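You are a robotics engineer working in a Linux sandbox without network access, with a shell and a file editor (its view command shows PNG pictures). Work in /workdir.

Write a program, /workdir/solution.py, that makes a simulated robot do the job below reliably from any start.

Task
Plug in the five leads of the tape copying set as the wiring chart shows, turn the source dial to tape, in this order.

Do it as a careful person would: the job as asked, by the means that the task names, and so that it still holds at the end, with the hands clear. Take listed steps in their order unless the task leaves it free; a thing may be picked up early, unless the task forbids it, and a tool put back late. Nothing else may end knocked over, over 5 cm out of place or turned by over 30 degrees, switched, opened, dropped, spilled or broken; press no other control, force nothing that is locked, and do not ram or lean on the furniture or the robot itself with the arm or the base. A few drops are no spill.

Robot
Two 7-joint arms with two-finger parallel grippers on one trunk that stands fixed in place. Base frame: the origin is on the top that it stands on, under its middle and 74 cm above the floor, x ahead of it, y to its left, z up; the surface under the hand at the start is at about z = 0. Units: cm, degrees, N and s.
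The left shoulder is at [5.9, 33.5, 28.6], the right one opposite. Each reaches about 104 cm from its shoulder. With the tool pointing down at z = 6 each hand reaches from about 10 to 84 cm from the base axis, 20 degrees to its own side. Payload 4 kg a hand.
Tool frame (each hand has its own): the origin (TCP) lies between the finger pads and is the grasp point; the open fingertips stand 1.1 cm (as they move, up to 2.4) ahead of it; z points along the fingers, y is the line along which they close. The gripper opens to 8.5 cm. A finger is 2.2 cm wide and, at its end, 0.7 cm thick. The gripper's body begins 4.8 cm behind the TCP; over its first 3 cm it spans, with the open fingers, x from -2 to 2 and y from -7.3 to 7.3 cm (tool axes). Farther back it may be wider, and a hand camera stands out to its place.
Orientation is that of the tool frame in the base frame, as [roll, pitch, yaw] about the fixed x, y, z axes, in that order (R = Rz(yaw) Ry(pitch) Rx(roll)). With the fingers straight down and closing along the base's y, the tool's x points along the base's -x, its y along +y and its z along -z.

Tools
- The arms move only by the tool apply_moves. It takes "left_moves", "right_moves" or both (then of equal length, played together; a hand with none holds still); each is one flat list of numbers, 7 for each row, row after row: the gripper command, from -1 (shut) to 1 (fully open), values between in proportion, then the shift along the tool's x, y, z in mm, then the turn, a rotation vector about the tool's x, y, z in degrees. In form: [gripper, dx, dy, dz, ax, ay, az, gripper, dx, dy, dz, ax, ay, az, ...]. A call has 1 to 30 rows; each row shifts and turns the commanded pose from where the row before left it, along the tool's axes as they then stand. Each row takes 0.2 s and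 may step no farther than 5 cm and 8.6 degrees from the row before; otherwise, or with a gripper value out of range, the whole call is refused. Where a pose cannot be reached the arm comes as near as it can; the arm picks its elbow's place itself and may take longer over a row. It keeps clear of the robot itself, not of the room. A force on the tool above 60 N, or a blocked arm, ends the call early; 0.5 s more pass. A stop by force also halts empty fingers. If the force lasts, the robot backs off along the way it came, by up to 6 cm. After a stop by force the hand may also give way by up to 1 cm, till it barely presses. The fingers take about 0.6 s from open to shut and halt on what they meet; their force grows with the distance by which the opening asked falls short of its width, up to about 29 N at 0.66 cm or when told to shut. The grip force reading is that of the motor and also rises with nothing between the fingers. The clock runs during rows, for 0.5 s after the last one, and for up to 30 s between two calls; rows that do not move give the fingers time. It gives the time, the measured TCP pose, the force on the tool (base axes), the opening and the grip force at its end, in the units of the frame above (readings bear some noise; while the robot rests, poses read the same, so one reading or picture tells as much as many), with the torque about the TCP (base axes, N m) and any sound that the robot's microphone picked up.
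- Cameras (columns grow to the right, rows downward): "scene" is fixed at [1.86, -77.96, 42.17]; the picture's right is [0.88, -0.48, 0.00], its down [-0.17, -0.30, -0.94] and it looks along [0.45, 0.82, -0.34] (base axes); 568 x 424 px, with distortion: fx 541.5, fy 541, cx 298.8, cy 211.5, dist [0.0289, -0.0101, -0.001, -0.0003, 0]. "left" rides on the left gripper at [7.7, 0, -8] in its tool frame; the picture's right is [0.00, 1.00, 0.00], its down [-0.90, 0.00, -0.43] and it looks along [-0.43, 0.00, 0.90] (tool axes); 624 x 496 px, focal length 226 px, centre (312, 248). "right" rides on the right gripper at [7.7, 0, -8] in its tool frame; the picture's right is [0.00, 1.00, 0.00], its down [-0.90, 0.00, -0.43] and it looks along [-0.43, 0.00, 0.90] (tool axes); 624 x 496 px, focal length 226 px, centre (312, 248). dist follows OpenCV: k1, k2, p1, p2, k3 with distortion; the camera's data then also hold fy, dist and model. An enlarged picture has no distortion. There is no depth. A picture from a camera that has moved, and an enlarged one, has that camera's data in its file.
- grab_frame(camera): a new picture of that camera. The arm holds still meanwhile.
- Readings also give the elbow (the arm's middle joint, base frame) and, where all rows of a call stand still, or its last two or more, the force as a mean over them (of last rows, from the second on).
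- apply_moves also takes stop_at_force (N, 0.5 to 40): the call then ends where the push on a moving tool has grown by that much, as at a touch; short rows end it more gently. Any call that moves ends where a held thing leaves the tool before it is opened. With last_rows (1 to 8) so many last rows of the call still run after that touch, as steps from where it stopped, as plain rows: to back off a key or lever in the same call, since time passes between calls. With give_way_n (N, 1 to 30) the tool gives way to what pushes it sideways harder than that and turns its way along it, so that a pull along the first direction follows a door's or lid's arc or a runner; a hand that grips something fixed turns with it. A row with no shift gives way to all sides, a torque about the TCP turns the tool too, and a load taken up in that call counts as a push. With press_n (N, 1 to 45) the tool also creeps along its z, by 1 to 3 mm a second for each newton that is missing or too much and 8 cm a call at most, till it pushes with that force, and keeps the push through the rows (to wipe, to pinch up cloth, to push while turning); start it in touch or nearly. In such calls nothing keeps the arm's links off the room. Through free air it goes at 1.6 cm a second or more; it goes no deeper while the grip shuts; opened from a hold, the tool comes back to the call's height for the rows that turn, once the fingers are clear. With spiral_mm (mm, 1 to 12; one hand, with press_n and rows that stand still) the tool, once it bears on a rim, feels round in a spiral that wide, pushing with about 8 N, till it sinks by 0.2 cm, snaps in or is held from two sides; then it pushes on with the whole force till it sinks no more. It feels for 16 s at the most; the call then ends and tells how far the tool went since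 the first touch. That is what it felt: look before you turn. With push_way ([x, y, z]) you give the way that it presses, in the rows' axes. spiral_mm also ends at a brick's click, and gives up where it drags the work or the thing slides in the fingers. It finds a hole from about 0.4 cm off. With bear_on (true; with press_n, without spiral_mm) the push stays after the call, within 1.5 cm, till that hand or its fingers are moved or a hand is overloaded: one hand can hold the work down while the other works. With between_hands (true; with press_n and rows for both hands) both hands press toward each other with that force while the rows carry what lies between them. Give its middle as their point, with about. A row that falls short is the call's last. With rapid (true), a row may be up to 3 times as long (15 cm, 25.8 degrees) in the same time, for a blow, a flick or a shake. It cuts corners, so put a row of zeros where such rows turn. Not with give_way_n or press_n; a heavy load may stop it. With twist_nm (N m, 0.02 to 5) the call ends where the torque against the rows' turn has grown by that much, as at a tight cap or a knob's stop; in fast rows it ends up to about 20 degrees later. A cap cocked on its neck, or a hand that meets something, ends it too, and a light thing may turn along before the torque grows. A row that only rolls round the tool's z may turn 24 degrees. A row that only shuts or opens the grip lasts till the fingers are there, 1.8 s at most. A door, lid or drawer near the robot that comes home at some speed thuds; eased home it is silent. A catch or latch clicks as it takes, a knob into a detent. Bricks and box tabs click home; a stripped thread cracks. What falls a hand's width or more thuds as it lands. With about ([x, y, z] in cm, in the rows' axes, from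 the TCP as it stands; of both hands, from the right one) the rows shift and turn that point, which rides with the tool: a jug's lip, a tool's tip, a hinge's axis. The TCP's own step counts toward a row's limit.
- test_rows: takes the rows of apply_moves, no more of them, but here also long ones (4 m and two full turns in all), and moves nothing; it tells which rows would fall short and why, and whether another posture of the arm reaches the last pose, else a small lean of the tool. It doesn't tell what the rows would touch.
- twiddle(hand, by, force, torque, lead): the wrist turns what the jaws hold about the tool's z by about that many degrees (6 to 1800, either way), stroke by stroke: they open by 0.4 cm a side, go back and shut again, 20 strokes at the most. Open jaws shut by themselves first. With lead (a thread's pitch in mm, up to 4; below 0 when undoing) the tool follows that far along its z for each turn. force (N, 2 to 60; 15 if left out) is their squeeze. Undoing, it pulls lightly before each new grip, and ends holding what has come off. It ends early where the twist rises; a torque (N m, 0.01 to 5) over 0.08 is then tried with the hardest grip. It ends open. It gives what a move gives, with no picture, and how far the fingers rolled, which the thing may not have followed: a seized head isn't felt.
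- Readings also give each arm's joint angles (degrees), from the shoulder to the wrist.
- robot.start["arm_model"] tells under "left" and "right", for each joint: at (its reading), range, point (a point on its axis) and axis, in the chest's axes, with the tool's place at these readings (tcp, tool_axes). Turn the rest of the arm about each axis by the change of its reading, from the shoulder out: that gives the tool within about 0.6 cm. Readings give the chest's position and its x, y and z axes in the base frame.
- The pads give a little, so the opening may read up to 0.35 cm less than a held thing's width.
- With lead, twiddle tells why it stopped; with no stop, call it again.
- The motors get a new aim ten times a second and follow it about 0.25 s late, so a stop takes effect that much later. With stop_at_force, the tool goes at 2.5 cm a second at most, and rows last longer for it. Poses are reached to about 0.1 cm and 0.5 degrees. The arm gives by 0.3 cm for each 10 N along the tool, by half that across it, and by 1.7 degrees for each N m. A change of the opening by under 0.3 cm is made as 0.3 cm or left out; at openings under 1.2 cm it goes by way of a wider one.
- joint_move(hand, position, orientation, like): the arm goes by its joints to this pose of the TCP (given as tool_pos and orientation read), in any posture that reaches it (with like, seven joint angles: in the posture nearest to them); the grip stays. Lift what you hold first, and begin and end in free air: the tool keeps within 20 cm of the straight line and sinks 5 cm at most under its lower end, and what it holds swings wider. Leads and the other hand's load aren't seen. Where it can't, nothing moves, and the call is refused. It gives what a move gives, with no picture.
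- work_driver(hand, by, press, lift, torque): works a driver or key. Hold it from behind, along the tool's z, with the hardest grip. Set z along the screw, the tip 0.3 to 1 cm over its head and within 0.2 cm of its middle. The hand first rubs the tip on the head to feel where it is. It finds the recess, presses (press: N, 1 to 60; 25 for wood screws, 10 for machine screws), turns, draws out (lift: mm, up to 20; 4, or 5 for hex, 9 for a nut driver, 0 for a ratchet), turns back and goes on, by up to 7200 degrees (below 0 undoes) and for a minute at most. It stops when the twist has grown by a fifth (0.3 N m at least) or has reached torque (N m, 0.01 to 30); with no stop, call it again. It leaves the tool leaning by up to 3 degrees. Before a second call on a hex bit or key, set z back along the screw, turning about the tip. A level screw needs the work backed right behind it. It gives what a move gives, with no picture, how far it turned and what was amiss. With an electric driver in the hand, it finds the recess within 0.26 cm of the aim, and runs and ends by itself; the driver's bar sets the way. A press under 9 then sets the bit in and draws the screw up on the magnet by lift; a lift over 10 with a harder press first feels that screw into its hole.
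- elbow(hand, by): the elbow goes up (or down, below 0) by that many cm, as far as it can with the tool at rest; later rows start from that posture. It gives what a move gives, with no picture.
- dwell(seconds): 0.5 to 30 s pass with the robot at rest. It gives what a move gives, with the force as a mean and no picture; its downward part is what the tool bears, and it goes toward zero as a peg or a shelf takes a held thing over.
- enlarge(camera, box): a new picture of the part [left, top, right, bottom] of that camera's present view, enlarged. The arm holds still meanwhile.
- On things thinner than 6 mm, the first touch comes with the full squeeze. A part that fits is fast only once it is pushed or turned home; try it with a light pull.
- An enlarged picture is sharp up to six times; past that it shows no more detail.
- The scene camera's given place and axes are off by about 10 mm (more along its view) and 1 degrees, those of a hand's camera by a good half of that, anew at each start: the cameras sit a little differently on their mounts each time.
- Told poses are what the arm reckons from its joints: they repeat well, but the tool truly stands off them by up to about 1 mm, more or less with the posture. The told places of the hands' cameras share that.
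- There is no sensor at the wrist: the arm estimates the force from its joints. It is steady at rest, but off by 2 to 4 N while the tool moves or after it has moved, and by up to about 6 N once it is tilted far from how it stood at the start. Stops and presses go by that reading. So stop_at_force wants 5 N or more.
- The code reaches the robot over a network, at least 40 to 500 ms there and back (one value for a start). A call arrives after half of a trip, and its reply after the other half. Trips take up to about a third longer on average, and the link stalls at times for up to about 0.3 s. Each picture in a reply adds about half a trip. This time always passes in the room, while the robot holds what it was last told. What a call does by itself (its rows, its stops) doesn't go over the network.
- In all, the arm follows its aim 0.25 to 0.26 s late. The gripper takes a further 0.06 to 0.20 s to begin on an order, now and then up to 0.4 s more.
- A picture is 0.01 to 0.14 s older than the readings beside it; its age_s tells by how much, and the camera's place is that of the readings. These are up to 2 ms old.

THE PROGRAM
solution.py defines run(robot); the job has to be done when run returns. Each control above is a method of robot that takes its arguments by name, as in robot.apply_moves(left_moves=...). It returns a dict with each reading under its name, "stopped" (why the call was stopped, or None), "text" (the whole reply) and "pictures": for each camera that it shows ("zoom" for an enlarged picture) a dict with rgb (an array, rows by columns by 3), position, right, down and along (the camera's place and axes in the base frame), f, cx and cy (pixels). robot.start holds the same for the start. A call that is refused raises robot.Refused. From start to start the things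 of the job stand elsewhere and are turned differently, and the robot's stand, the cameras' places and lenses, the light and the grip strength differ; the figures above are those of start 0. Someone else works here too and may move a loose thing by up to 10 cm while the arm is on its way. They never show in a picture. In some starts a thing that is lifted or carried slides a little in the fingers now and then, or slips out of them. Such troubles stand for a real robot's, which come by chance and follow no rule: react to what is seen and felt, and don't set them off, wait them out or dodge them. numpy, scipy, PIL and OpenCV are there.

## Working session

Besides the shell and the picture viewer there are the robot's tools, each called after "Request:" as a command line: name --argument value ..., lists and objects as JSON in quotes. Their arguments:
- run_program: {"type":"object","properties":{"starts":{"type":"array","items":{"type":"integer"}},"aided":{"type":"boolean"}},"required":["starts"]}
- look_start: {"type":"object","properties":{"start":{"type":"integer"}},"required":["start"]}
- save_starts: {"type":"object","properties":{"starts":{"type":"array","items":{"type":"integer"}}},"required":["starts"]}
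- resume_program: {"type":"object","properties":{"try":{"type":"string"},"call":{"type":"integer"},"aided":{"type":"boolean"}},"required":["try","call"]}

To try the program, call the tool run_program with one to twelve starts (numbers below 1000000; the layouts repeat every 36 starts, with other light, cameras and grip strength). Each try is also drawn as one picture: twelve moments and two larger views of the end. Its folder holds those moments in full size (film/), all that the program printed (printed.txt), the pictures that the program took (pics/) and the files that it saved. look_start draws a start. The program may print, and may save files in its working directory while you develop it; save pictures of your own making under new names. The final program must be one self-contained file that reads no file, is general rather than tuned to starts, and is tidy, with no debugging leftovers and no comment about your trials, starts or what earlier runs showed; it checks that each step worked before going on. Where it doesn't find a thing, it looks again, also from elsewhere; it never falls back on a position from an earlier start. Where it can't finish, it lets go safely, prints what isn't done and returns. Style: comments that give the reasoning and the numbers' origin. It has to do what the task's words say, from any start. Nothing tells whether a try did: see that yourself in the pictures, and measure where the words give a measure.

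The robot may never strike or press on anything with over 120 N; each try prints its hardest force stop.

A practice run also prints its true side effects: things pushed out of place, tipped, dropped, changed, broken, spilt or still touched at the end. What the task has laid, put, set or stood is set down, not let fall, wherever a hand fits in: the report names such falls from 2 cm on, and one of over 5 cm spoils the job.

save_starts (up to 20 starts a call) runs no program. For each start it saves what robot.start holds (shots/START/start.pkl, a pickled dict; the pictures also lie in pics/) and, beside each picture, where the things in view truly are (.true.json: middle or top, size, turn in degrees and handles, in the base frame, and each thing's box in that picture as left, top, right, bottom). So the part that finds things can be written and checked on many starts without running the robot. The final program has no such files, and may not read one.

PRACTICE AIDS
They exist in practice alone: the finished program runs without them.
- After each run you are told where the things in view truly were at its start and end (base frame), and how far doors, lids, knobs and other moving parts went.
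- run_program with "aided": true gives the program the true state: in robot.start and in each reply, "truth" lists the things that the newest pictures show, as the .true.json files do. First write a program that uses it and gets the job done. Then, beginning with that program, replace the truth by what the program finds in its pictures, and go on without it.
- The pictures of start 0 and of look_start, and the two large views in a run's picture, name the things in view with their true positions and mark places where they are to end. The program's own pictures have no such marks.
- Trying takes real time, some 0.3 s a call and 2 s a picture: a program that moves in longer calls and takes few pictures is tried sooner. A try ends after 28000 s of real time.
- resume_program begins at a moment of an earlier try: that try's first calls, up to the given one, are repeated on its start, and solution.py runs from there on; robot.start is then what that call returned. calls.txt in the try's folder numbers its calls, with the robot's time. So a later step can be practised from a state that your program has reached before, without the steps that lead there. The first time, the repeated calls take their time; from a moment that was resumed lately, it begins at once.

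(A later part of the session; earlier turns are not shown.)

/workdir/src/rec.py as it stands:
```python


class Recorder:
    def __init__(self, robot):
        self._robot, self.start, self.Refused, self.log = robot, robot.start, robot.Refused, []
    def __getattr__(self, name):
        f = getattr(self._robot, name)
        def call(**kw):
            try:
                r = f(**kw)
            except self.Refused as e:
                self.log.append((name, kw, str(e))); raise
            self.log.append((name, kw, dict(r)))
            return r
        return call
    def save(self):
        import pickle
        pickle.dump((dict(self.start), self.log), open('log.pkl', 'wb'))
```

```bash
cd /workdir && ls && wc -l src/* && cat mk.sh && cat src/a_base.py src/b_arm.py
```

```text
__pycache__
dev.py
devs.pkl
exp2.py
explib.py
mk.sh
mkres.py
mont.py
mounts.pkl
pics
runs
shots
solution.py
src
start0
t1.py
t10.py
t11.py
t12.py
t13.py
t14.py
t15.py
t16.py
t17.py
t18.py
t19.py
t2.py
t20.py
t21.py
t22.py
t3.py
t4.py
t5.py
t6.py
t7.py
t8.py
t9.py
v
vis.py
   76 src/a_base.py
  202 src/b_arm.py
   50 src/c_calib.py
  163 src/d_devices.py
  153 src/e_leads.py
   71 src/f_grip.py
  555 src/g_job.py
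   18 src/rec.py
   22 src/x_collect.py
   33 src/x_dev.py
   17 src/x_hang.py
   27 src/x_push.py
   18 src/x_reach.py
 1405 total
#!/bin/sh
cd /workdir && cat src/[a-m]_*.py src/rec.py src/${1:-x_dev}.py > solution.py && python3 -m py_compile solution.py
import collections
import contextlib
import dataclasses
import itertools
from dataclasses import dataclass

import cv2
import numpy as np
from scipy.optimize import least_squares
from scipy.spatial.transform import Rotation

UP = np.array([0.0, 0.0, 1.0])


class Trouble(Exception):
    """A step did not come out as planned."""


class Unreachable(Trouble):
    """An arm cannot get where it is wanted; nothing has been touched."""


def heading(yaw):
    """The level unit vector that points yaw degrees left of straight ahead."""
    return np.array([np.cos(np.radians(yaw)), np.sin(np.radians(yaw)), 0.0])


def wrapped(angle):
    return (angle + 180.0) % 360.0 - 180.0


def turned(degrees):
    """The rotation matrix of a rotation vector."""
    return Rotation.from_rotvec(degrees, degrees=True).as_matrix()


def tool_axes(yaw, tilt=0.0, roll=0.0):
    """The tool with its fingers down, leaning forward by tilt, its camera behind it as seen along yaw."""
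    return turned([0, 0, yaw]) @ turned([roll, 0, 0]) @ turned([0, -tilt, 0]) @ np.diag([-1.0, 1.0, -1.0])


def yaw_and_tilt(axes):
    yaw = np.degrees(np.arctan2(-axes[0, 1], axes[1, 1]))
    return yaw, np.degrees(np.arctan2(axes[:, 2] @ heading(yaw), -axes[2, 2]))


class View:
    """A picture with the pose of its camera, corrected by mount (shift in cm and turn in degrees, camera axes)."""

    def __init__(self, picture, mount):
        self.picture = picture
        self.rgb = np.ascontiguousarray(picture["rgb"], dtype=np.uint8)
        told = Rotation.from_matrix(np.stack([picture[k] for k in ("right", "down", "along")], 1)).as_matrix()
        self.eye = np.asarray(picture["position"], float) + told @ mount[:3]
        self.axes = told @ turned(mount[3:])
        self.f = picture["f"]
        self.centre = np.array([picture["cx"], picture["cy"]]) - 0.5  # OpenCV counts from a pixel's middle

    def project(self, points):
        local = (np.asarray(points, float) - self.eye) @ self.axes
        return local[..., :2] / np.maximum(local[..., 2:], 1e-3) * self.f + self.centre

    def rays(self, pixels):
        flat = (np.asarray(pixels, float) - self.centre) / self.f
        rays = np.concatenate([flat, np.ones_like(flat[..., :1])], -1) @ self.axes.T
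        return rays / np.linalg.norm(rays, axis=-1, keepdims=True)

    def sees(self, points, margin=2):
        pixels = self.project(points)
        return np.all((pixels > margin) & (pixels < np.array(self.rgb.shape[1::-1]) - 1 - margin), axis=-1)

    def sample(self, points, image=None):
        """The picture's values at a two-dimensional array of points."""
        pixels = np.clip(self.project(points), -1e4, 1e4).astype(np.float32)
        image = self.rgb.astype(np.float32) if image is None else image
        return cv2.remap(image, pixels[..., 0], pixels[..., 1], cv2.INTER_LINEAR, borderMode=cv2.BORDER_REPLICATE)


# ---------------------------------------------------------------- the arms

FULL_GAP = 8.52
WRIST = 31.0  # from the TCP back to the wrist's joint, from the arm's model
NEAREST, FARTHEST = 25.5, 72.0  # the wrist's distance from the shoulder at the limits of the elbow
PUSH = 30.5  # the hardest level push that the wrist bears with the tool upright
ABOVE = 19.0  # a TCP height at which the fingers clear the 14 cm of the speaker
HOME = (np.array([34.0, 0.0, 38.0]), tool_axes(0, -10))  # high in free air, over the middle of the leads
CAMERA_AT = np.array([7.7, 0.0, -8.05])  # the hand camera's nominal place and axes in the tool frame
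CAMERA_AXES = np.array([[0.0, 1.0, 0.0], [-0.9031, 0.0, -0.4294], [-0.4294, 0.0, 0.9031]]).T
PICTURE = np.array([624.0, 496.0])
FOCAL = 226.3


class Arm:
    """One arm with its gripper and camera. Poses are a TCP position and the tool's axes as columns."""

    def __init__(self, robot, name, readings):
        self.robot, self.name, self.readings = robot, name, readings
        self.side = 1 if name == "left" else -1
        self.shoulder = np.array([6.0, 33.0 * self.side, 28.6])
        self.opening = FULL_GAP
        self.mount = np.zeros(6)
        self.snapped = False  # set when a plug is heard to go home

    def read(self, what):
        return self.readings[f"{self.name}_{what}"]

    @property
    def place(self):
        return np.array(self.read("tool_pos"), float)

    @property
    def axes(self):
        return Rotation.from_euler("xyz", self.read("orientation"), degrees=True).as_matrix()

    def call(self, control, **arguments):
        try:
            reply = getattr(self.robot, control)(**arguments)
        except self.robot.Refused as refusal:
            raise Trouble(f"{control} was refused: {refusal}") from None
        self.readings.update(reply)
        self.snapped |= "snap" in str(reply.get("heard"))
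        return reply

    def rows(self, poses, step=4.0, turn=8.0):
        """Rows along straight lines from the measured pose through the given poses."""
        place, axes = self.place, self.axes
        rows = []
        for goal, goal_axes in poses:
            shift = np.asarray(goal, float) - place
            spin = Rotation.from_matrix(axes.T @ goal_axes).as_rotvec(degrees=True)
            count = max(1, int(np.ceil(max(np.linalg.norm(shift) / step, np.linalg.norm(spin) / turn))))
            for _ in range(count):
                rows.append([self.opening / FULL_GAP * 2 - 1, *(axes.T @ shift * 10 / count), *(spin / count)])
                axes = axes @ turned(spin / count)
            place = place + shift
        return rows

    def play(self, rows, **options):
        for first in range(0, len(rows), 30):
            moves = [float(value) for row in rows[first:first + 30] for value in row]
            reply = self.call("apply_moves", **{f"{self.name}_moves": moves}, **options)
            if reply["stopped"]:
                break
        return reply

    def move(self, *poses, step=4.0, **options):
        """Go through the poses; it is trouble if the last one is not reached."""
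        reply = self.play(self.rows(poses, step), **options)
        if not reply["stopped"] and np.linalg.norm(self.place - poses[-1][0]) > 0.25:
            reply = self.play(self.rows(poses[-1:], step), **options)  # a load had held the hand off its aim
        miss = np.linalg.norm(self.place - poses[-1][0])
        if reply["stopped"] or miss > 0.6:
            raise Trouble(f"the {self.name} hand ended {miss:.1f} cm off its goal ({reply['stopped'] or 'out of reach'})")

    def push(self, way, distance, force):
        """Go straight along a direction until the push has grown by force; the arm then eases off by itself."""
        return self.play(self.rows([(self.place + distance * way, self.axes)], step=max(0.2, distance / 29)), stop_at_force=force)

    def shift(self, by):
        """Move the aim by one short step, whatever load there is on the hand."""
        return self.play(self.rows([(self.place + by, self.axes)]))

    def drive(self, way, distance):
        """Push a started plug on, by distance at the most, till it snaps home; then take the load off.

        The arm gives unevenly, so a plain push also loads the plug sideways, which jams it. Each step therefore
        yields to the side load, by about two thirds of the arm's own give, but does not follow a device that turns."""
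        start, ordered = self.place, np.zeros(3)
        most = PUSH / max(-self.axes[2, 2], 0.7)
        for _ in range(18):
            force = np.array(self.read("contact_force"))
            push = -force @ way
            gone = (self.place - start) @ way
            step = np.clip((most - push) * 0.05, 0, 0.3) * way + (force + push * way) * (0.04, 0.04, 0.03) \
                - 0.6 * (self.place - start - gone * way)
            if self.snapped or gone > distance or np.linalg.norm(step) < 0.03:
                break
            ordered += step
            stopped = self.shift(step)["stopped"]
            note('   step', (self.place - start) @ turned([0, 0, yaw_and_tilt(self.axes)[0]]), self.read("contact_force"), self.snapped or '', stopped or '')
            if stopped:
                return
        self.shift(self.place - start - ordered - 0.1 * way)

    def set_opening(self, opening):
        self.opening = opening
        return self.play([[opening / FULL_GAP * 2 - 1, 0, 0, 0, 0, 0, 0]] * 2)

    def stretch(self, place, axes):
        """The wrist's distance from the shoulder, the angle by which it lies inward, and about where joint 7 is."""
        reach = np.asarray(place) - WRIST * axes[:, 2] - self.shoulder
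        inward = np.degrees(np.arctan2(-self.side * reach[1], reach[0]))
        return np.linalg.norm(reach), inward, wrapped(120.0 - inward - self.side * yaw_and_tilt(axes)[0]) + 45.0

    def ease(self, *poses):
        """How far the worst of these poses is from the arm's limits, in cm (5 degrees of joint 7 count as one)."""
        stretches = [self.stretch(*pose) for pose in poses]
        return min(min(reach - NEAREST, FARTHEST - reach, (210.0 - roll) / 5, (roll + 130.0) / 5) for reach, _, roll in stretches)

    def can(self, *poses):
        """Whether the arm really gets through these poses from where it is."""
        rows = self.rows(poses, step=30.0, turn=60.0)
        try:
            reply = self.robot.test_rows(**{f"{self.name}_moves": [float(value) for row in rows for value in row]})
        except self.robot.Refused:
            return False
        return "every row is in reach" in reply["text"]

    def reachable(self, place, axes):
        """The pose, lifted where the wrist would come too near the shoulder and drawn in where it is too far."""
        place = np.array(place, float)
        while self.stretch(place, axes)[0] < NEAREST + 2:
            place[2] += 1.0
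        while self.stretch(place, axes)[0] > FARTHEST - 1:
            place -= heading(-self.side * self.stretch(place, axes)[1])
        return place, axes

    def way_to(self, place, axes):
        """Poses up, across above the devices and down, turning the way round that joint 7 allows."""
        ends = []
        for at, tool in ((self.place, self.axes), (np.asarray(place, float), axes)):
            _, inward, roll = self.stretch(at, tool)
            ends.append(np.r_[at[:2], max(at[2], ABOVE), self.side * (165.0 - inward - roll), yaw_and_tilt(tool)[1]])
        poses = []
        for *at, yaw, tilt in np.linspace(*ends, 2 + int(max(abs(ends[1] - ends[0]) / (12, 12, 12, 40, 40)))):
            poses.append(self.reachable(at, tool_axes(yaw, tilt)))
        return [*poses, (np.asarray(place, float), axes)]

    def jump(self, place, axes):
        """Go by the joints to a pose high in free air, into the posture with the elbow up and outward."""
        _, inward, roll = self.stretch(place, axes)
        like = [inward - 30, 30, -45, 100, 25, 60, min(roll, 160)]
        reply = self.call("joint_move", hand=self.name, position=[float(v) for v in place], like=[float(v) for v in like],
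                          orientation=Rotation.from_matrix(axes).as_euler("xyz", degrees=True).tolist())
        if reply["stopped"]:
            raise Trouble(reply["stopped"])

    def withdraw(self):
        """Go up and back from the devices, to where a move by the joints has room to swing."""
        x, y, z = self.place
        up = self.reachable((x, y, max(z, ABOVE)), self.axes)
        self.play(self.rows([up, self.reachable((min(x, 34), y, max(z, 30)), self.axes)]))

    def travel(self, pose, *onward):
        """Go by way of free air to a pose, in a posture from which the onward poses can be reached too."""
        # Near its own shoulder the arm may drift into leaning backward, which runs joint 1 into its stop later on.
        if self.read("joint angles")[1] < -10 or not self.can(*self.way_to(*pose), *onward):
            self.withdraw()
            self.jump(*HOME)
            if not self.can(*self.way_to(*pose), *onward):
                raise Unreachable(f"the {self.name} arm does not reach all the way from {np.round(pose[0])}")
        self.move(*self.way_to(*pose))

    def park(self):
        """Stand out to the own side, where the other arm can work the whole row."""
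        self.withdraw()
        self.jump([32, 60 * self.side, 28], tool_axes(75 * self.side))

    def camera_pose(self, place, axes):
        """Where the camera is, and its axes, with the tool in this pose."""
        told = axes @ CAMERA_AXES
        return place + axes @ CAMERA_AT + told @ self.mount[:3], told @ turned(self.mount[3:])

    def tool_seen(self, view):
        """The tool's pose by a picture's camera data, which are steadier than the tool's own readings."""
        axes = view.axes @ turned(self.mount[3:]).T @ CAMERA_AXES.T
        return view.eye - self.camera_pose(np.zeros(3), axes)[0], axes

    def look(self, at=None, zoom=1.0):
        """A picture, or an enlarged part of it about a point."""
        if at is None:
            return View(self.robot.grab_frame(camera=self.name)["pictures"][self.name], self.mount)
        eye, axes = self.camera_pose(self.place, self.axes)
        local = (np.asarray(at) - eye) @ axes
        half = PICTURE / 2 / zoom
        middle = np.clip(PICTURE / 2 + FOCAL * local[:2] / max(local[2], 1.0), half, PICTURE - half)
        box = [int(round(v)) for v in (*(middle - half), *(middle + half))]
        return View(self.robot.enlarge(camera=self.name, box=box)["pictures"]["zoom"], self.mount)
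```

```bash
cd /workdir && cat src/c_calib.py src/d_devices.py
```

```text
# ---------------------------------------------------------------- how each hand camera really sits

def soft(residuals, scale):
    """Residuals in units of scale, flattened as by a Cauchy loss so that stray ones count little."""
    return np.sign(residuals) * np.sqrt(np.log1p((residuals / scale) ** 2))


def matched_features(views):
    """Rows of (view, other view, pixel, other pixel) for printed details that two views share."""
    sift = cv2.SIFT_create(1200, contrastThreshold=0.03, enable_precise_upscale=True)
    found = [sift.detectAndCompute(cv2.cvtColor(view.rgb, cv2.COLOR_RGB2GRAY), None) for view in views]
    rows = []
    for i, j in itertools.combinations(range(len(views)), 2):
        if min(len(found[i][0]), len(found[j][0])) < 2:
            continue
        pairs = [a for a, b in cv2.BFMatcher().knnMatch(found[i][1], found[j][1], k=2) if a.distance < 0.7 * b.distance]
        for pair in pairs:
            one, other = found[i][0][pair.queryIdx].pt, found[j][0][pair.trainIdx].pt
            a, b = views[i].rays(one), views[j].rays(other)
            depths = np.linalg.lstsq(np.stack([a, -b], 1), views[j].eye - views[i].eye, rcond=None)[0]
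            here, there = views[i].eye + a * depths[0], views[j].eye + b * depths[1]
            # The gripper stays put in the picture, and the rays to a true detail pass within the mount's error.
            if np.hypot(one[0] - other[0], one[1] - other[1]) > 6 and depths.min() > 12 and depths.max() < 70 \
                    and np.linalg.norm(here - there) < 3 and here[2] > -3:
                rows.append((i, j, *one, *other))
    return np.array(rows).reshape(-1, 6)


def fit_mount(views):
    """The camera's offset from its told pose: the one with which the rays to each detail meet. None if unsure."""
    matches = matched_features(views)
    if len(matches) < 150:
        return None
    first, second = matches[:, 0].astype(int), matches[:, 1].astype(int)

    def misses(mount):
        fitted = [View(view.picture, mount) for view in views]
        eyes, a, b = np.array([view.eye for view in fitted]), np.zeros((len(first), 3)), np.zeros((len(first), 3))
        for index, view in enumerate(fitted):
            a[first == index] = view.rays(matches[first == index, 2:4])
            b[second == index] = view.rays(matches[second == index, 4:6])
        across_a, across_b = np.cross(eyes[second] - eyes[first], a), np.cross(eyes[second] - eyes[first], b)
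        return FOCAL * (across_a * b).sum(1) / np.sqrt((across_a ** 2 + across_b ** 2).sum(1))

    mount = np.zeros(6)
    for pixels in (3.0, 1.0, 0.4):
        mount = least_squares(misses, mount, loss="cauchy", f_scale=pixels).x
    return mount if np.median(abs(misses(mount))) < 0.7 else None


# ---------------------------------------------------------------- the devices and their sockets

SOCKET_Z = 3.6
RING = 0.93  # radius of a round socket's coloured ring
FRAME = (1.22, 0.85)  # half width and half height of a data socket's blue frame


@dataclass
class Device:
    """A box with sockets in its front. Its pose is the middle of the front, at the sockets' height, and its yaw."""
    name: str
    size: tuple  # width, depth, height
    sockets: dict  # label: (cm left of the middle, the log ratio of its red, green and blue to the front's)
    front: np.ndarray = None
    yaw: float = 0.0
    plugged: dict = dataclasses.field(default_factory=dict)  # label: whether the plug in that socket is home

    def socket(self, label):
        return self.front + self.sockets[label][0] * heading(self.yaw + 90)

    def distance(self, points):
        """How far outside of the box the nearest of the points is; below zero inside."""
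        width, depth, height = self.size
        local = (points - self.front) @ turned([0, 0, self.yaw]) - (depth / 2, 0, height / 2 - SOCKET_Z)
        beyond = abs(local) - (depth / 2, width / 2, height / 2)
        return float((np.linalg.norm(beyond.clip(0), axis=1) + beyond.max(1).clip(None, 0)).min())

    def corners(self):
        width, depth, height = self.size
        return np.array([self.front + heading(self.yaw) * x + heading(self.yaw + 90) * y + UP * (z - SOCKET_Z)
                         for x in (0, depth) for y in (-width / 2, width / 2) for z in (0, height)])


def copying_set():
    """The five devices from left to right; sizes and colours are as measured in calibrated pictures."""
    return {device.name: device for device in (
        Device("battery pack", (7.0, 11.0, 7.0), {"9V OUT": (0.0, (1.0, 0.85, 0.1))}),
        Device("cassette player", (21.0, 11.0, 7.0), {
            "9V IN": (7.9, (0.15, 0.02, -0.6)), "REC L": (3.9, (0.24, 0.25, 0.24)), "REC R": (0.4, (-0.05, -0.75, -0.9)),
            "PLAY L": (-4.1, (0.24, 0.25, 0.24)), "PLAY R": (-7.9, (-0.05, -0.75, -0.9))}),
        Device("audio converter", (20.0, 11.0, 7.0), {
            "IN L": (7.6, (1.0, 0.95, 0.8)), "IN R": (4.0, (0.68, -0.08, -0.3)), "MIC": (0.2, (0.9, 0.62, 0.6)),
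            "DATA": (-3.7, (0.03, 0.18, 0.4)), "SPKR": (-7.6, (0.13, 0.48, 0.0))}),
        Device("disk drive", (6.0, 11.0, 10.0), {"DATA": (0.0, (-0.23, -0.03, 0.3))}),
        Device("small speaker", (9.0, 11.0, 14.0), {"IN": (0.0, (-0.7, -0.37, -0.66))}))}


def outline(label, count=40):
    """Points (left, up) round a socket's ring or frame, with their outward normals."""
    if label != "DATA":
        angles = np.linspace(0, 2 * np.pi, count, endpoint=False)
        normals = np.stack([np.cos(angles), np.sin(angles)], 1)
        return normals * RING, normals
    normals = np.repeat([[0, 1], [0, -1], [1, 0], [-1, 0]], count // 4, axis=0)
    along = np.tile(np.linspace(-0.75, 0.75, count // 4), 4)[:, None] * abs(normals[:, ::-1])
    return (normals + along) * FRAME, normals.astype(float)


def on_front(flat, yaw):
    return flat[..., :1] * heading(yaw + 90) + flat[..., 1:] * UP


def log_colours(view):
    return np.log(cv2.GaussianBlur(view.rgb.astype(np.float32), (0, 0), 0.7) + 4)


def socket_likeness(views, label, contrast, places, yaw):
    """For a grid of places, how well the step in colour all round a socket's outline shows there, up to 1."""
    contrast = np.array(contrast, np.float32)
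    edge, normals = outline(label, 12)
    scores = []
    for view, image in views:
        score = 0
        for point, normal in zip(edge, normals):
            step = view.sample(places + on_front(point - 0.24 * normal, yaw), image) \
                - view.sample(places + on_front(point + 0.24 * normal, yaw), image)
            share = step @ contrast / (contrast @ contrast)
            stray = np.linalg.norm(step - share[..., None] * contrast, axis=-1) / np.linalg.norm(contrast)
            score = score + np.clip(np.minimum(share, 2.5 - share), -0.3, 0.9) / 0.9 - np.minimum(stray, 0.5)
        scores.append(np.where(view.sees(places), score / len(edge), 0))
    # A finger or a cord may hide the socket in some of the views.
    return np.sort(scores, axis=0)[len(views) // 2:].mean(0)


def find_device(views, device, x_range, y_range):
    """The best (likeness, front, yaw) for a device whose front's middle lies in the given ranges."""
    free = {label: socket for label, socket in device.sockets.items() if label not in device.plugged}
    cell, half = 0.2, max(abs(offset) for offset, _ in free.values())
    margin = np.array([round(half * 0.45 / cell), round(half / cell)]) + 1
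    xs = np.arange(x_range[0] - margin[0] * cell, x_range[1] + margin[0] * cell, cell)
    ys = np.arange(y_range[0] - margin[1] * cell, y_range[1] + margin[1] * cell, cell)
    places = np.stack([*np.meshgrid(xs, ys, indexing="ij"), np.full((len(xs), len(ys)), SOCKET_Z)], -1)
    views = [(view, log_colours(view)) for view in views]
    maps = {label: socket_likeness(views, label, contrast, places, device.yaw)
            for label, (_, contrast) in free.items()}
    inner = np.s_[margin[0]:-margin[0], margin[1]:-margin[1]]
    best = (-1.0, None, None)
    for yaw in np.arange(-25.0, 26.0) if half else [device.yaw]:
        shifts = {label: np.round(offset * heading(yaw + 90)[:2] / cell).astype(int)
                  for label, (offset, _) in free.items()}
        total = np.mean([np.roll(maps[label], -shift, (0, 1)) for label, shift in shifts.items()], axis=0)[inner]
        at = np.unravel_index(total.argmax(), total.shape)
        if total[at] > best[0]:
            best = (float(total[at]), places[inner][at], float(yaw))
    return best


def edge_offsets(view, points, normals, span):
    """Where along each normal, within span, the colour inside an outline gives way to the colour outside."""
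    steps = np.linspace(-span, span, 41)
    profile = view.sample(points[:, None] + normals[:, None] * steps[:, None])
    contrast = np.median(profile[:, :10], axis=(0, 1)) - np.median(profile[:, -10:], axis=(0, 1))
    level = cv2.GaussianBlur(profile @ contrast / (contrast @ contrast + 1e-6), (0, 0), sigmaX=1.5, sigmaY=0.01)
    fall = -np.gradient(level, axis=1)
    near_peak = abs(np.arange(len(steps)) - fall.argmax(1)[:, None]) < 8
    weight = np.clip(fall - fall.max(1, keepdims=True) / 2, 0, None) * near_peak + 1e-12
    return weight @ steps / weight.sum(1)


def fit_socket(views, label, centre, yaw):
    """Fit a socket's outline to its edges in the views: (centre, yaw, the share of the edge that fits)."""
    edge, normals = outline(label)

    def misses(pose, rays):
        ahead, left = heading(pose[3]), heading(pose[3] + 90)
        terms = []
        for view, ray in zip(views, rays):
            hits = view.eye + ray * (((pose[:3] - view.eye) @ ahead) / (ray @ ahead))[:, None] - pose[:3]
            flat = np.stack([hits @ left, hits[:, 2]], 1)
            terms.append(((flat - edge) * normals).sum(1) if label == "DATA" else np.linalg.norm(flat, axis=1) - RING)
        return np.concatenate(terms) - pose[4]  # blur makes an outline look a little larger or smaller

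    pose = np.array([*centre, yaw, 0.0])
    for span, scale in ((0.45, 0.1), (0.35, 0.04), (0.25, 0.02), (0.2, 0.02)):
        points, outward = pose[:3] + on_front(edge, pose[3]), on_front(normals, pose[3])
        rays = [view.rays(view.project(points + outward * edge_offsets(view, points, outward, span)[:, None]))
                for view in views]
        pose = least_squares(lambda p: np.r_[soft(misses(p, rays), scale), (p[2] - SOCKET_Z) / 0.1, p[4] / 0.03], pose).x
    return pose[:3], float(pose[3]), float(np.mean(abs(misses(pose, rays)) < 0.05))


DIAL_BACK = 5.9  # from the converter's front to the axis of its dial
DIAL_TOP = 9.2
TAPE = -60.0  # where the pointer stands at TAPE, from the converter's own heading; OFF is at 60 and MIC at 0


def read_dial(view, converter):
    """The way that the dial's white pointer shows, and a point on it, from a view straight down."""
    middle = (converter.front + DIAL_BACK * heading(converter.yaw)) * (1, 1, 0) + DIAL_TOP * UP
    flat = np.stack(np.meshgrid(*[np.arange(-1.8, 1.8, 0.04)] * 2, indexing="ij"), -1)
    light = view.sample(middle + flat @ np.eye(3)[:2]).min(-1)
    on_knob = np.linalg.norm(flat, axis=-1) < 1.6
    white = on_knob & (light > (np.median(light[on_knob]) + light[on_knob].max()) / 2)
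    _, labels, stats, _ = cv2.connectedComponentsWithStats(white.astype(np.uint8))
    stripe = flat[labels == 1 + stats[1:, cv2.CC_STAT_AREA].argmax()]
    spreads, ways = np.linalg.eigh(np.cov(stripe.T))
    way = ways[:, 1] * np.sign(ways[:, 1] @ stripe.mean(0))
    note('dial', stripe.mean(0), np.sqrt(12 * spreads), np.degrees(np.arctan2(way[1], way[0])).round(1))
    if not (0.7 < np.sqrt(12 * spreads[1]) < 1.6 and np.sqrt(12 * spreads[0]) < 0.6):
        raise Trouble("the dial's pointer could not be made out")
    return np.degrees(np.arctan2(way[1], way[0])), middle + np.r_[stripe.mean(0) - 0.8 * way, 0]
```

```bash
cd /workdir && cat src/e_leads.py src/f_grip.py
```

```text
# ---------------------------------------------------------------- the leads on the table

BODY = 2.6  # length of a plug's body; its strain relief adds RELIEF behind
RELIEF = 1.1


@dataclass
class Lead:
    colour: str
    ends: tuple  # the (device, socket) pairs that the wiring chart joins with it
    tint: tuple  # log(red / green) and log(blue / green) of its plastic, less those of the table's wood
    berth: float  # how far left of the row's middle it is laid to be out of the way of the leads before it
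    width: float = 1.2  # of a plug's body
    height: float = 1.2
    pin: float = 1.4  # length of the metal part


LEADS = (
    Lead("white", (("cassette player", "PLAY L"), ("audio converter", "IN L")), (-0.16, 0.30), -12),
    Lead("red", (("cassette player", "PLAY R"), ("audio converter", "IN R")), (0.68, 0.25), 30),
    Lead("yellow", (("battery pack", "9V OUT"), ("cassette player", "9V IN")), (0.0, -0.56), 53, pin=0.9),
    Lead("blue", (("audio converter", "DATA"), ("disk drive", "DATA")), (-0.53, 0.82), -30, 1.7, 1.0, 0.9),
    Lead("green", (("audio converter", "SPKR"), ("small speaker", "IN")), (-0.73, -0.10), -53))


@dataclass(eq=False)
class Plug:
    """A loose plug: the middle of its body's front and the way that it points."""
    lead: Lead
    front: np.ndarray
    yaw: float
    likeness: float = 0.0

    def at(self, ahead, left=0.0):
        return self.front + np.asarray(ahead)[..., None] * heading(self.yaw) + np.asarray(left)[..., None] * heading(self.yaw + 90)


def patch(ahead, left, cell=0.1):
    """The (ahead, left) pairs of a rectangle's points."""
    axes = [np.linspace(*span, max(2, round((span[1] - span[0]) / cell) + 1)) for span in (ahead, left)]
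    return np.stack(np.meshgrid(*axes, indexing="ij"), -1).reshape(-1, 2)


class TableMap:
    """The table from above, at the height of a lying plug's axis, with each cell's share of each lead's colour."""

    def __init__(self, views, x_range, y_range, cell, hidden=(), height=0.6):
        self.cell, self.origin = cell, np.array([x_range[0], y_range[0]])
        grid = np.meshgrid(np.arange(*x_range, cell), np.arange(*y_range, cell), indexing="ij")
        points = np.stack([*grid, np.full_like(grid[0], height)], -1)
        self.rgb, nearest = np.zeros(points.shape, np.uint8), np.full(points.shape[:2], np.inf)
        self.open = np.zeros(points.shape[:2], bool)
        self.share = {lead.colour: np.zeros(points.shape[:2], np.float32) for lead in LEADS}
        for view in views:
            seen = view.sees(points)
            shapes = np.zeros(view.rgb.shape[:2], np.uint8)
            for corners in hidden:
                cv2.fillConvexPoly(shapes, cv2.convexHull(view.project(corners).clip(-2e4, 2e4).astype(np.int32)), 1)
            table = seen & (view.sample(points, shapes) == 0)
            off_middle = np.linalg.norm(view.project(points) - view.project(points[seen].mean(0)), axis=-1) if seen.any() else np.inf
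            better = table & (off_middle < nearest)
            if not better.any():
                continue
            rgb = view.sample(points, view.rgb)
            for colour, share in self.colour_shares(rgb, table).items():
                self.share[colour][better] = share[better]
            self.rgb[better], nearest[better] = rgb[better], off_middle[better]
            self.open |= better

    def colour_shares(self, rgb, table):
        """Colours are taken relative to the wood nearby, which cancels the light and the camera's cast."""
        filled = np.where(table[..., None], rgb, np.median(rgb[table], axis=0)).astype(np.uint8)
        small = cv2.resize(filled, None, fx=self.cell / 0.2, fy=self.cell / 0.2, interpolation=cv2.INTER_AREA)
        wood = cv2.resize(cv2.medianBlur(small, 27), rgb.shape[1::-1])
        ratio = np.log((cv2.GaussianBlur(filled.astype(np.float32), (0, 0), 0.6) + 4) / (wood + np.float32(4)))
        tint, light = ratio[..., (0, 2)] - ratio[..., 1:2], ratio[..., 1]
        shares = {}
        for lead in LEADS:
            own = np.array(lead.tint, np.float32)
            share = tint @ own / (own @ own)
            agreement = tint @ own / (np.linalg.norm(tint, axis=-1) * np.linalg.norm(own) + 1e-6)
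            shares[lead.colour] = np.clip((share - 0.2) / 0.5, 0, 1) * np.clip((agreement - 0.8) / 0.1, 0, 1)
        # White, blue and bare metal have the same tint against wood; white is the light one, blue the strong one.
        shares["white"] *= np.clip((light + 0.08) / 0.12, 0, 1) * (1 - shares["blue"])
        shares["blue"] *= np.clip((tint[..., 1] - 0.35) / 0.15, 0, 1)
        return shares

    def value(self, image, points):
        """A map's values at points; zero outside of it."""
        cells = ((np.asarray(points)[..., :2] - self.origin) / self.cell).astype(np.float32)
        rows = cells.reshape(-1, cells.shape[-2], 2)
        return cv2.remap(image.astype(np.float32, copy=False), rows[..., 1], rows[..., 0], cv2.INTER_LINEAR).reshape(cells.shape[:-1])

    def plug_likeness(self, lead, middles, yaws):
        """How much like a plug, up to 1, the lead's colour lies about each of these middles of a body."""
        half, end = lead.width / 2, BODY / 2
        sides = np.concatenate([patch((-end, end), (half + 0.05, half + 0.35)),
                                patch((-end - RELIEF, -end - 0.1), (0.5, half + 0.2))])
        parts = ((patch((-end + 0.05, end - 0.05), (-half + 0.05, half - 0.05)), 0.7),
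                 (patch((-end - RELIEF - 0.3, -end), (-0.15, 0.15)), 0.3),
                 (np.concatenate([sides, sides * (1, -1)]), -0.6),
                 (patch((end + 0.05, end + 0.9), (-half, half)), -0.4))
        cos, sin = np.cos(np.radians(yaws))[:, None], np.sin(np.radians(yaws))[:, None]
        total = 0
        for flat, weight in parts:
            offsets = np.stack([flat[:, 0] * cos - flat[:, 1] * sin, flat[:, 0] * sin + flat[:, 1] * cos], -1)
            total = total + weight * self.value(self.share[lead.colour], middles[:, None] + offsets).mean(1)
        return total

    def crowding(self, plug, behind):
        """From 0 to 1, how much cord lies across the plug's pin or where the fingers go, so far behind its front."""
        half = plug.lead.width / 2
        beside = patch((-behind - 1.35, -behind + 1.35), (half + 0.25, half + 1.3))
        flat = np.concatenate([beside, beside * (1, -1), patch((0.3, plug.lead.pin + 0.2), (-half - 0.6, half + 0.6))])
        cords = self.value(np.max(list(self.share.values()), axis=0), plug.at(flat[:, 0], flat[:, 1]))
        return float(np.clip((cords > 0.5).sum() * 0.01 / 0.4 - 0.1, 0, 1))

    def uppermost(self, plug):
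        """The length of cord from a plug to where another cord first lies on it."""
        others = np.max([share for colour, share in self.share.items() if colour != plug.lead.colour], axis=0)
        own = self.share[plug.lead.colour]
        _, parts = cv2.connectedComponents(((own > 0.3) & (own > others)).astype(np.uint8))
        part = parts[tuple(np.round((plug.at(-BODY / 2)[:2] - self.origin) / self.cell).astype(int))]
        contours, _ = cv2.findContours(((parts == part) & (parts > 0)).astype(np.uint8), cv2.RETR_LIST, cv2.CHAIN_APPROX_NONE)
        return sum(cv2.arcLength(contour, True) for contour in contours) * self.cell / 2

    def plugs(self, lead, least=0.45):
        """The lead's plugs that show in the map, the clearest first."""
        thick = cv2.GaussianBlur(self.share[lead.colour], (0, 0), 0.4 / self.cell)
        found = []
        while thick.max() > 0.48 and len(found) < 6:  # a cord alone comes to 0.4
            peak = np.array(np.unravel_index(thick.argmax(), thick.shape))
            pose = np.array([*(self.origin + peak * self.cell), 0.0])
            for reach, steps, turns in ((0.9, 7, np.arange(-180, 180, 12)), (0.3, 7, np.arange(-12, 13, 3)),
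                                        (0.1, 7, np.arange(-3, 3.1, 0.75))):
                shifts = np.linspace(-reach, reach, steps)
                poses = pose + np.array(list(itertools.product(shifts, shifts, turns)))
                scores = self.plug_likeness(lead, poses[:, :2], poses[:, 2])
                pose = poses[scores.argmax()]
            front = np.array([*pose[:2], lead.height / 2]) + BODY / 2 * heading(pose[2])
            found.append(Plug(lead, front, wrapped(pose[2]), float(scores.max())))
            for centre in (peak, (pose[:2] - self.origin) / self.cell):
                cv2.circle(thick, (round(centre[1]), round(centre[0])), round(1.2 / self.cell), 0, -1)
        kept = []
        for plug in sorted(found, key=lambda plug: -plug.likeness):
            # A plug's tail can pass for a second, fainter plug: none may overlap a clearer one.
            spine = plug.at(np.linspace(-BODY, 0, 6))[:, None]
            if plug.likeness > least and all(
                    np.linalg.norm(spine - other.at(np.linspace(-BODY - RELIEF, 0, 12)), axis=-1).min() > 0.8 for other in kept):
                kept.append(plug)
        return kept


# ---------------------------------------------------------------- a plug in the hand

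TIP = 2.38  # from the TCP to the fingertips when they are nearly shut
FINGER = 1.1  # half the width of a finger
GRIP = 1.55  # from a plug body's front back to the fingers' middle, which leaves them 0.45 clear of the device
PLAY = 0.9  # by how much the fingers open wider than a plug, to take it or let it go


def gripper_points(opening):
    """Points on the gripper, the wrist and the camera, in the tool frame."""
    half = opening / 2
    slices = ((2.4, 1.1, half + 0.7), (0.8, 1.1, half + 1.3), (-1.4, 1.4, half + 1.9), (-3.0, 1.4, min(half + 3.2, 7.0)),
              (-4.8, 2.0, min(half + 5.0, 7.3)), (-6.3, 2.0, 7.3), (-7.8, 2.0, 7.3))
    points = [(x, y, z) for z, deep, wide in slices for x in (-deep, deep) for y in np.linspace(-wide, wide, 9)]
    for z, radius in ((-7.8, 3.8), (-10.0, 4.3), (-13.0, 4.7), (-17.0, 4.7)):
        points += [radius * heading(angle) + z * UP for angle in range(0, 360, 20)]
    points += itertools.product((5.0, 7.7, 10.4), (-2.4, 0.0, 2.4), (-6.0, -11.0))
    return np.array(points)


def clearance(pose, opening, devices):
    place, axes = pose
    points = place + gripper_points(opening) @ axes.T
    return min(device.distance(points) for device in devices)


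@dataclass
class Grip:
    """A way to hold a level plug: the tool leans by tilt, and its fingertips reach drop below the plug's axis."""
    tilt: float
    drop: float
    behind: float = GRIP
    turn: float = 0.0  # 180 puts the camera on the side of the pin

    @classmethod
    def from_table(cls, lead, tilt, behind, turn):
        """As low as it goes: the fingers' lower corners stay a millimetre above the table."""
        return cls(tilt, lead.height / 2 - 0.1 - FINGER * abs(np.sin(np.radians(tilt))), behind, turn)

    @classmethod
    def behind_body(cls, tilt):
        """On the thin strain relief: the fingers' front edges bear on the back of the body and cannot slip."""
        return cls(tilt, max(0.7, 0.2 + FINGER * np.sin(np.radians(tilt))), BODY + FINGER * np.cos(np.radians(tilt)) + 0.3)

    def pose(self, front, yaw, tilt=None):
        """The tool's pose that puts the plug's front there; another tilt pitches the plug about the fingertips."""
        axes = tool_axes(yaw + self.turn, self.tilt if tilt is None else tilt)
        return front - self.behind * heading(yaw) - self.drop * UP - TIP * axes[:, 2], axes

    def seen_shifts(self, view, tool, lead):
        """By how much the held plug's front and rear edge look further ahead than they should, against the wood."""
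        place, axes = tool
        frame = axes @ tool_axes(0, self.tilt).T
        front = place + TIP * axes[:, 2] + frame @ (self.behind, 0, self.drop)
        image = log_colours(view)
        tints = image[..., (0, 2)] - image[..., 1:2]
        wood = np.median(view.sample((front + patch((-5.5, -4.0), (-2.5, 2.5)) @ frame.T[:2])[None], tints)[0], axis=0)
        steps = np.linspace(-0.7, 0.7, 71)
        shifts = []
        # From behind and above, the outline is the front's upper rim beside the pin and the rear's lower one.
        for ahead, way, span in ((0.0, 1, (0.5, 0.67)), (-BODY, -1, (0.76, 0.84))):
            left = np.r_[np.linspace(*span, 5), -np.linspace(*span, 5)] * lead.width / 2
            up = np.sqrt(lead.width ** 2 / 4 - left ** 2) if lead.width == lead.height else lead.height / 2 + 0 * left
            edge = front + np.stack([ahead + 0 * left, left, way * up], 1) @ frame.T
            share = (view.sample(edge[:, None] + way * steps[:, None] * frame[:, 0], tints) - wood) @ lead.tint / np.dot(lead.tint, lead.tint)
            sides = cv2.blur(share.reshape(2, 5, -1).mean(1), (3, 1))
            inside = (sides > max(0.4, 0.6 * np.percentile(sides, 85)))[:, ::-1]
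            shifts.append(way * np.mean([steps[::-1][row.argmax()] if row.any() else -1.0 for row in inside]))
        return np.array(shifts)
```

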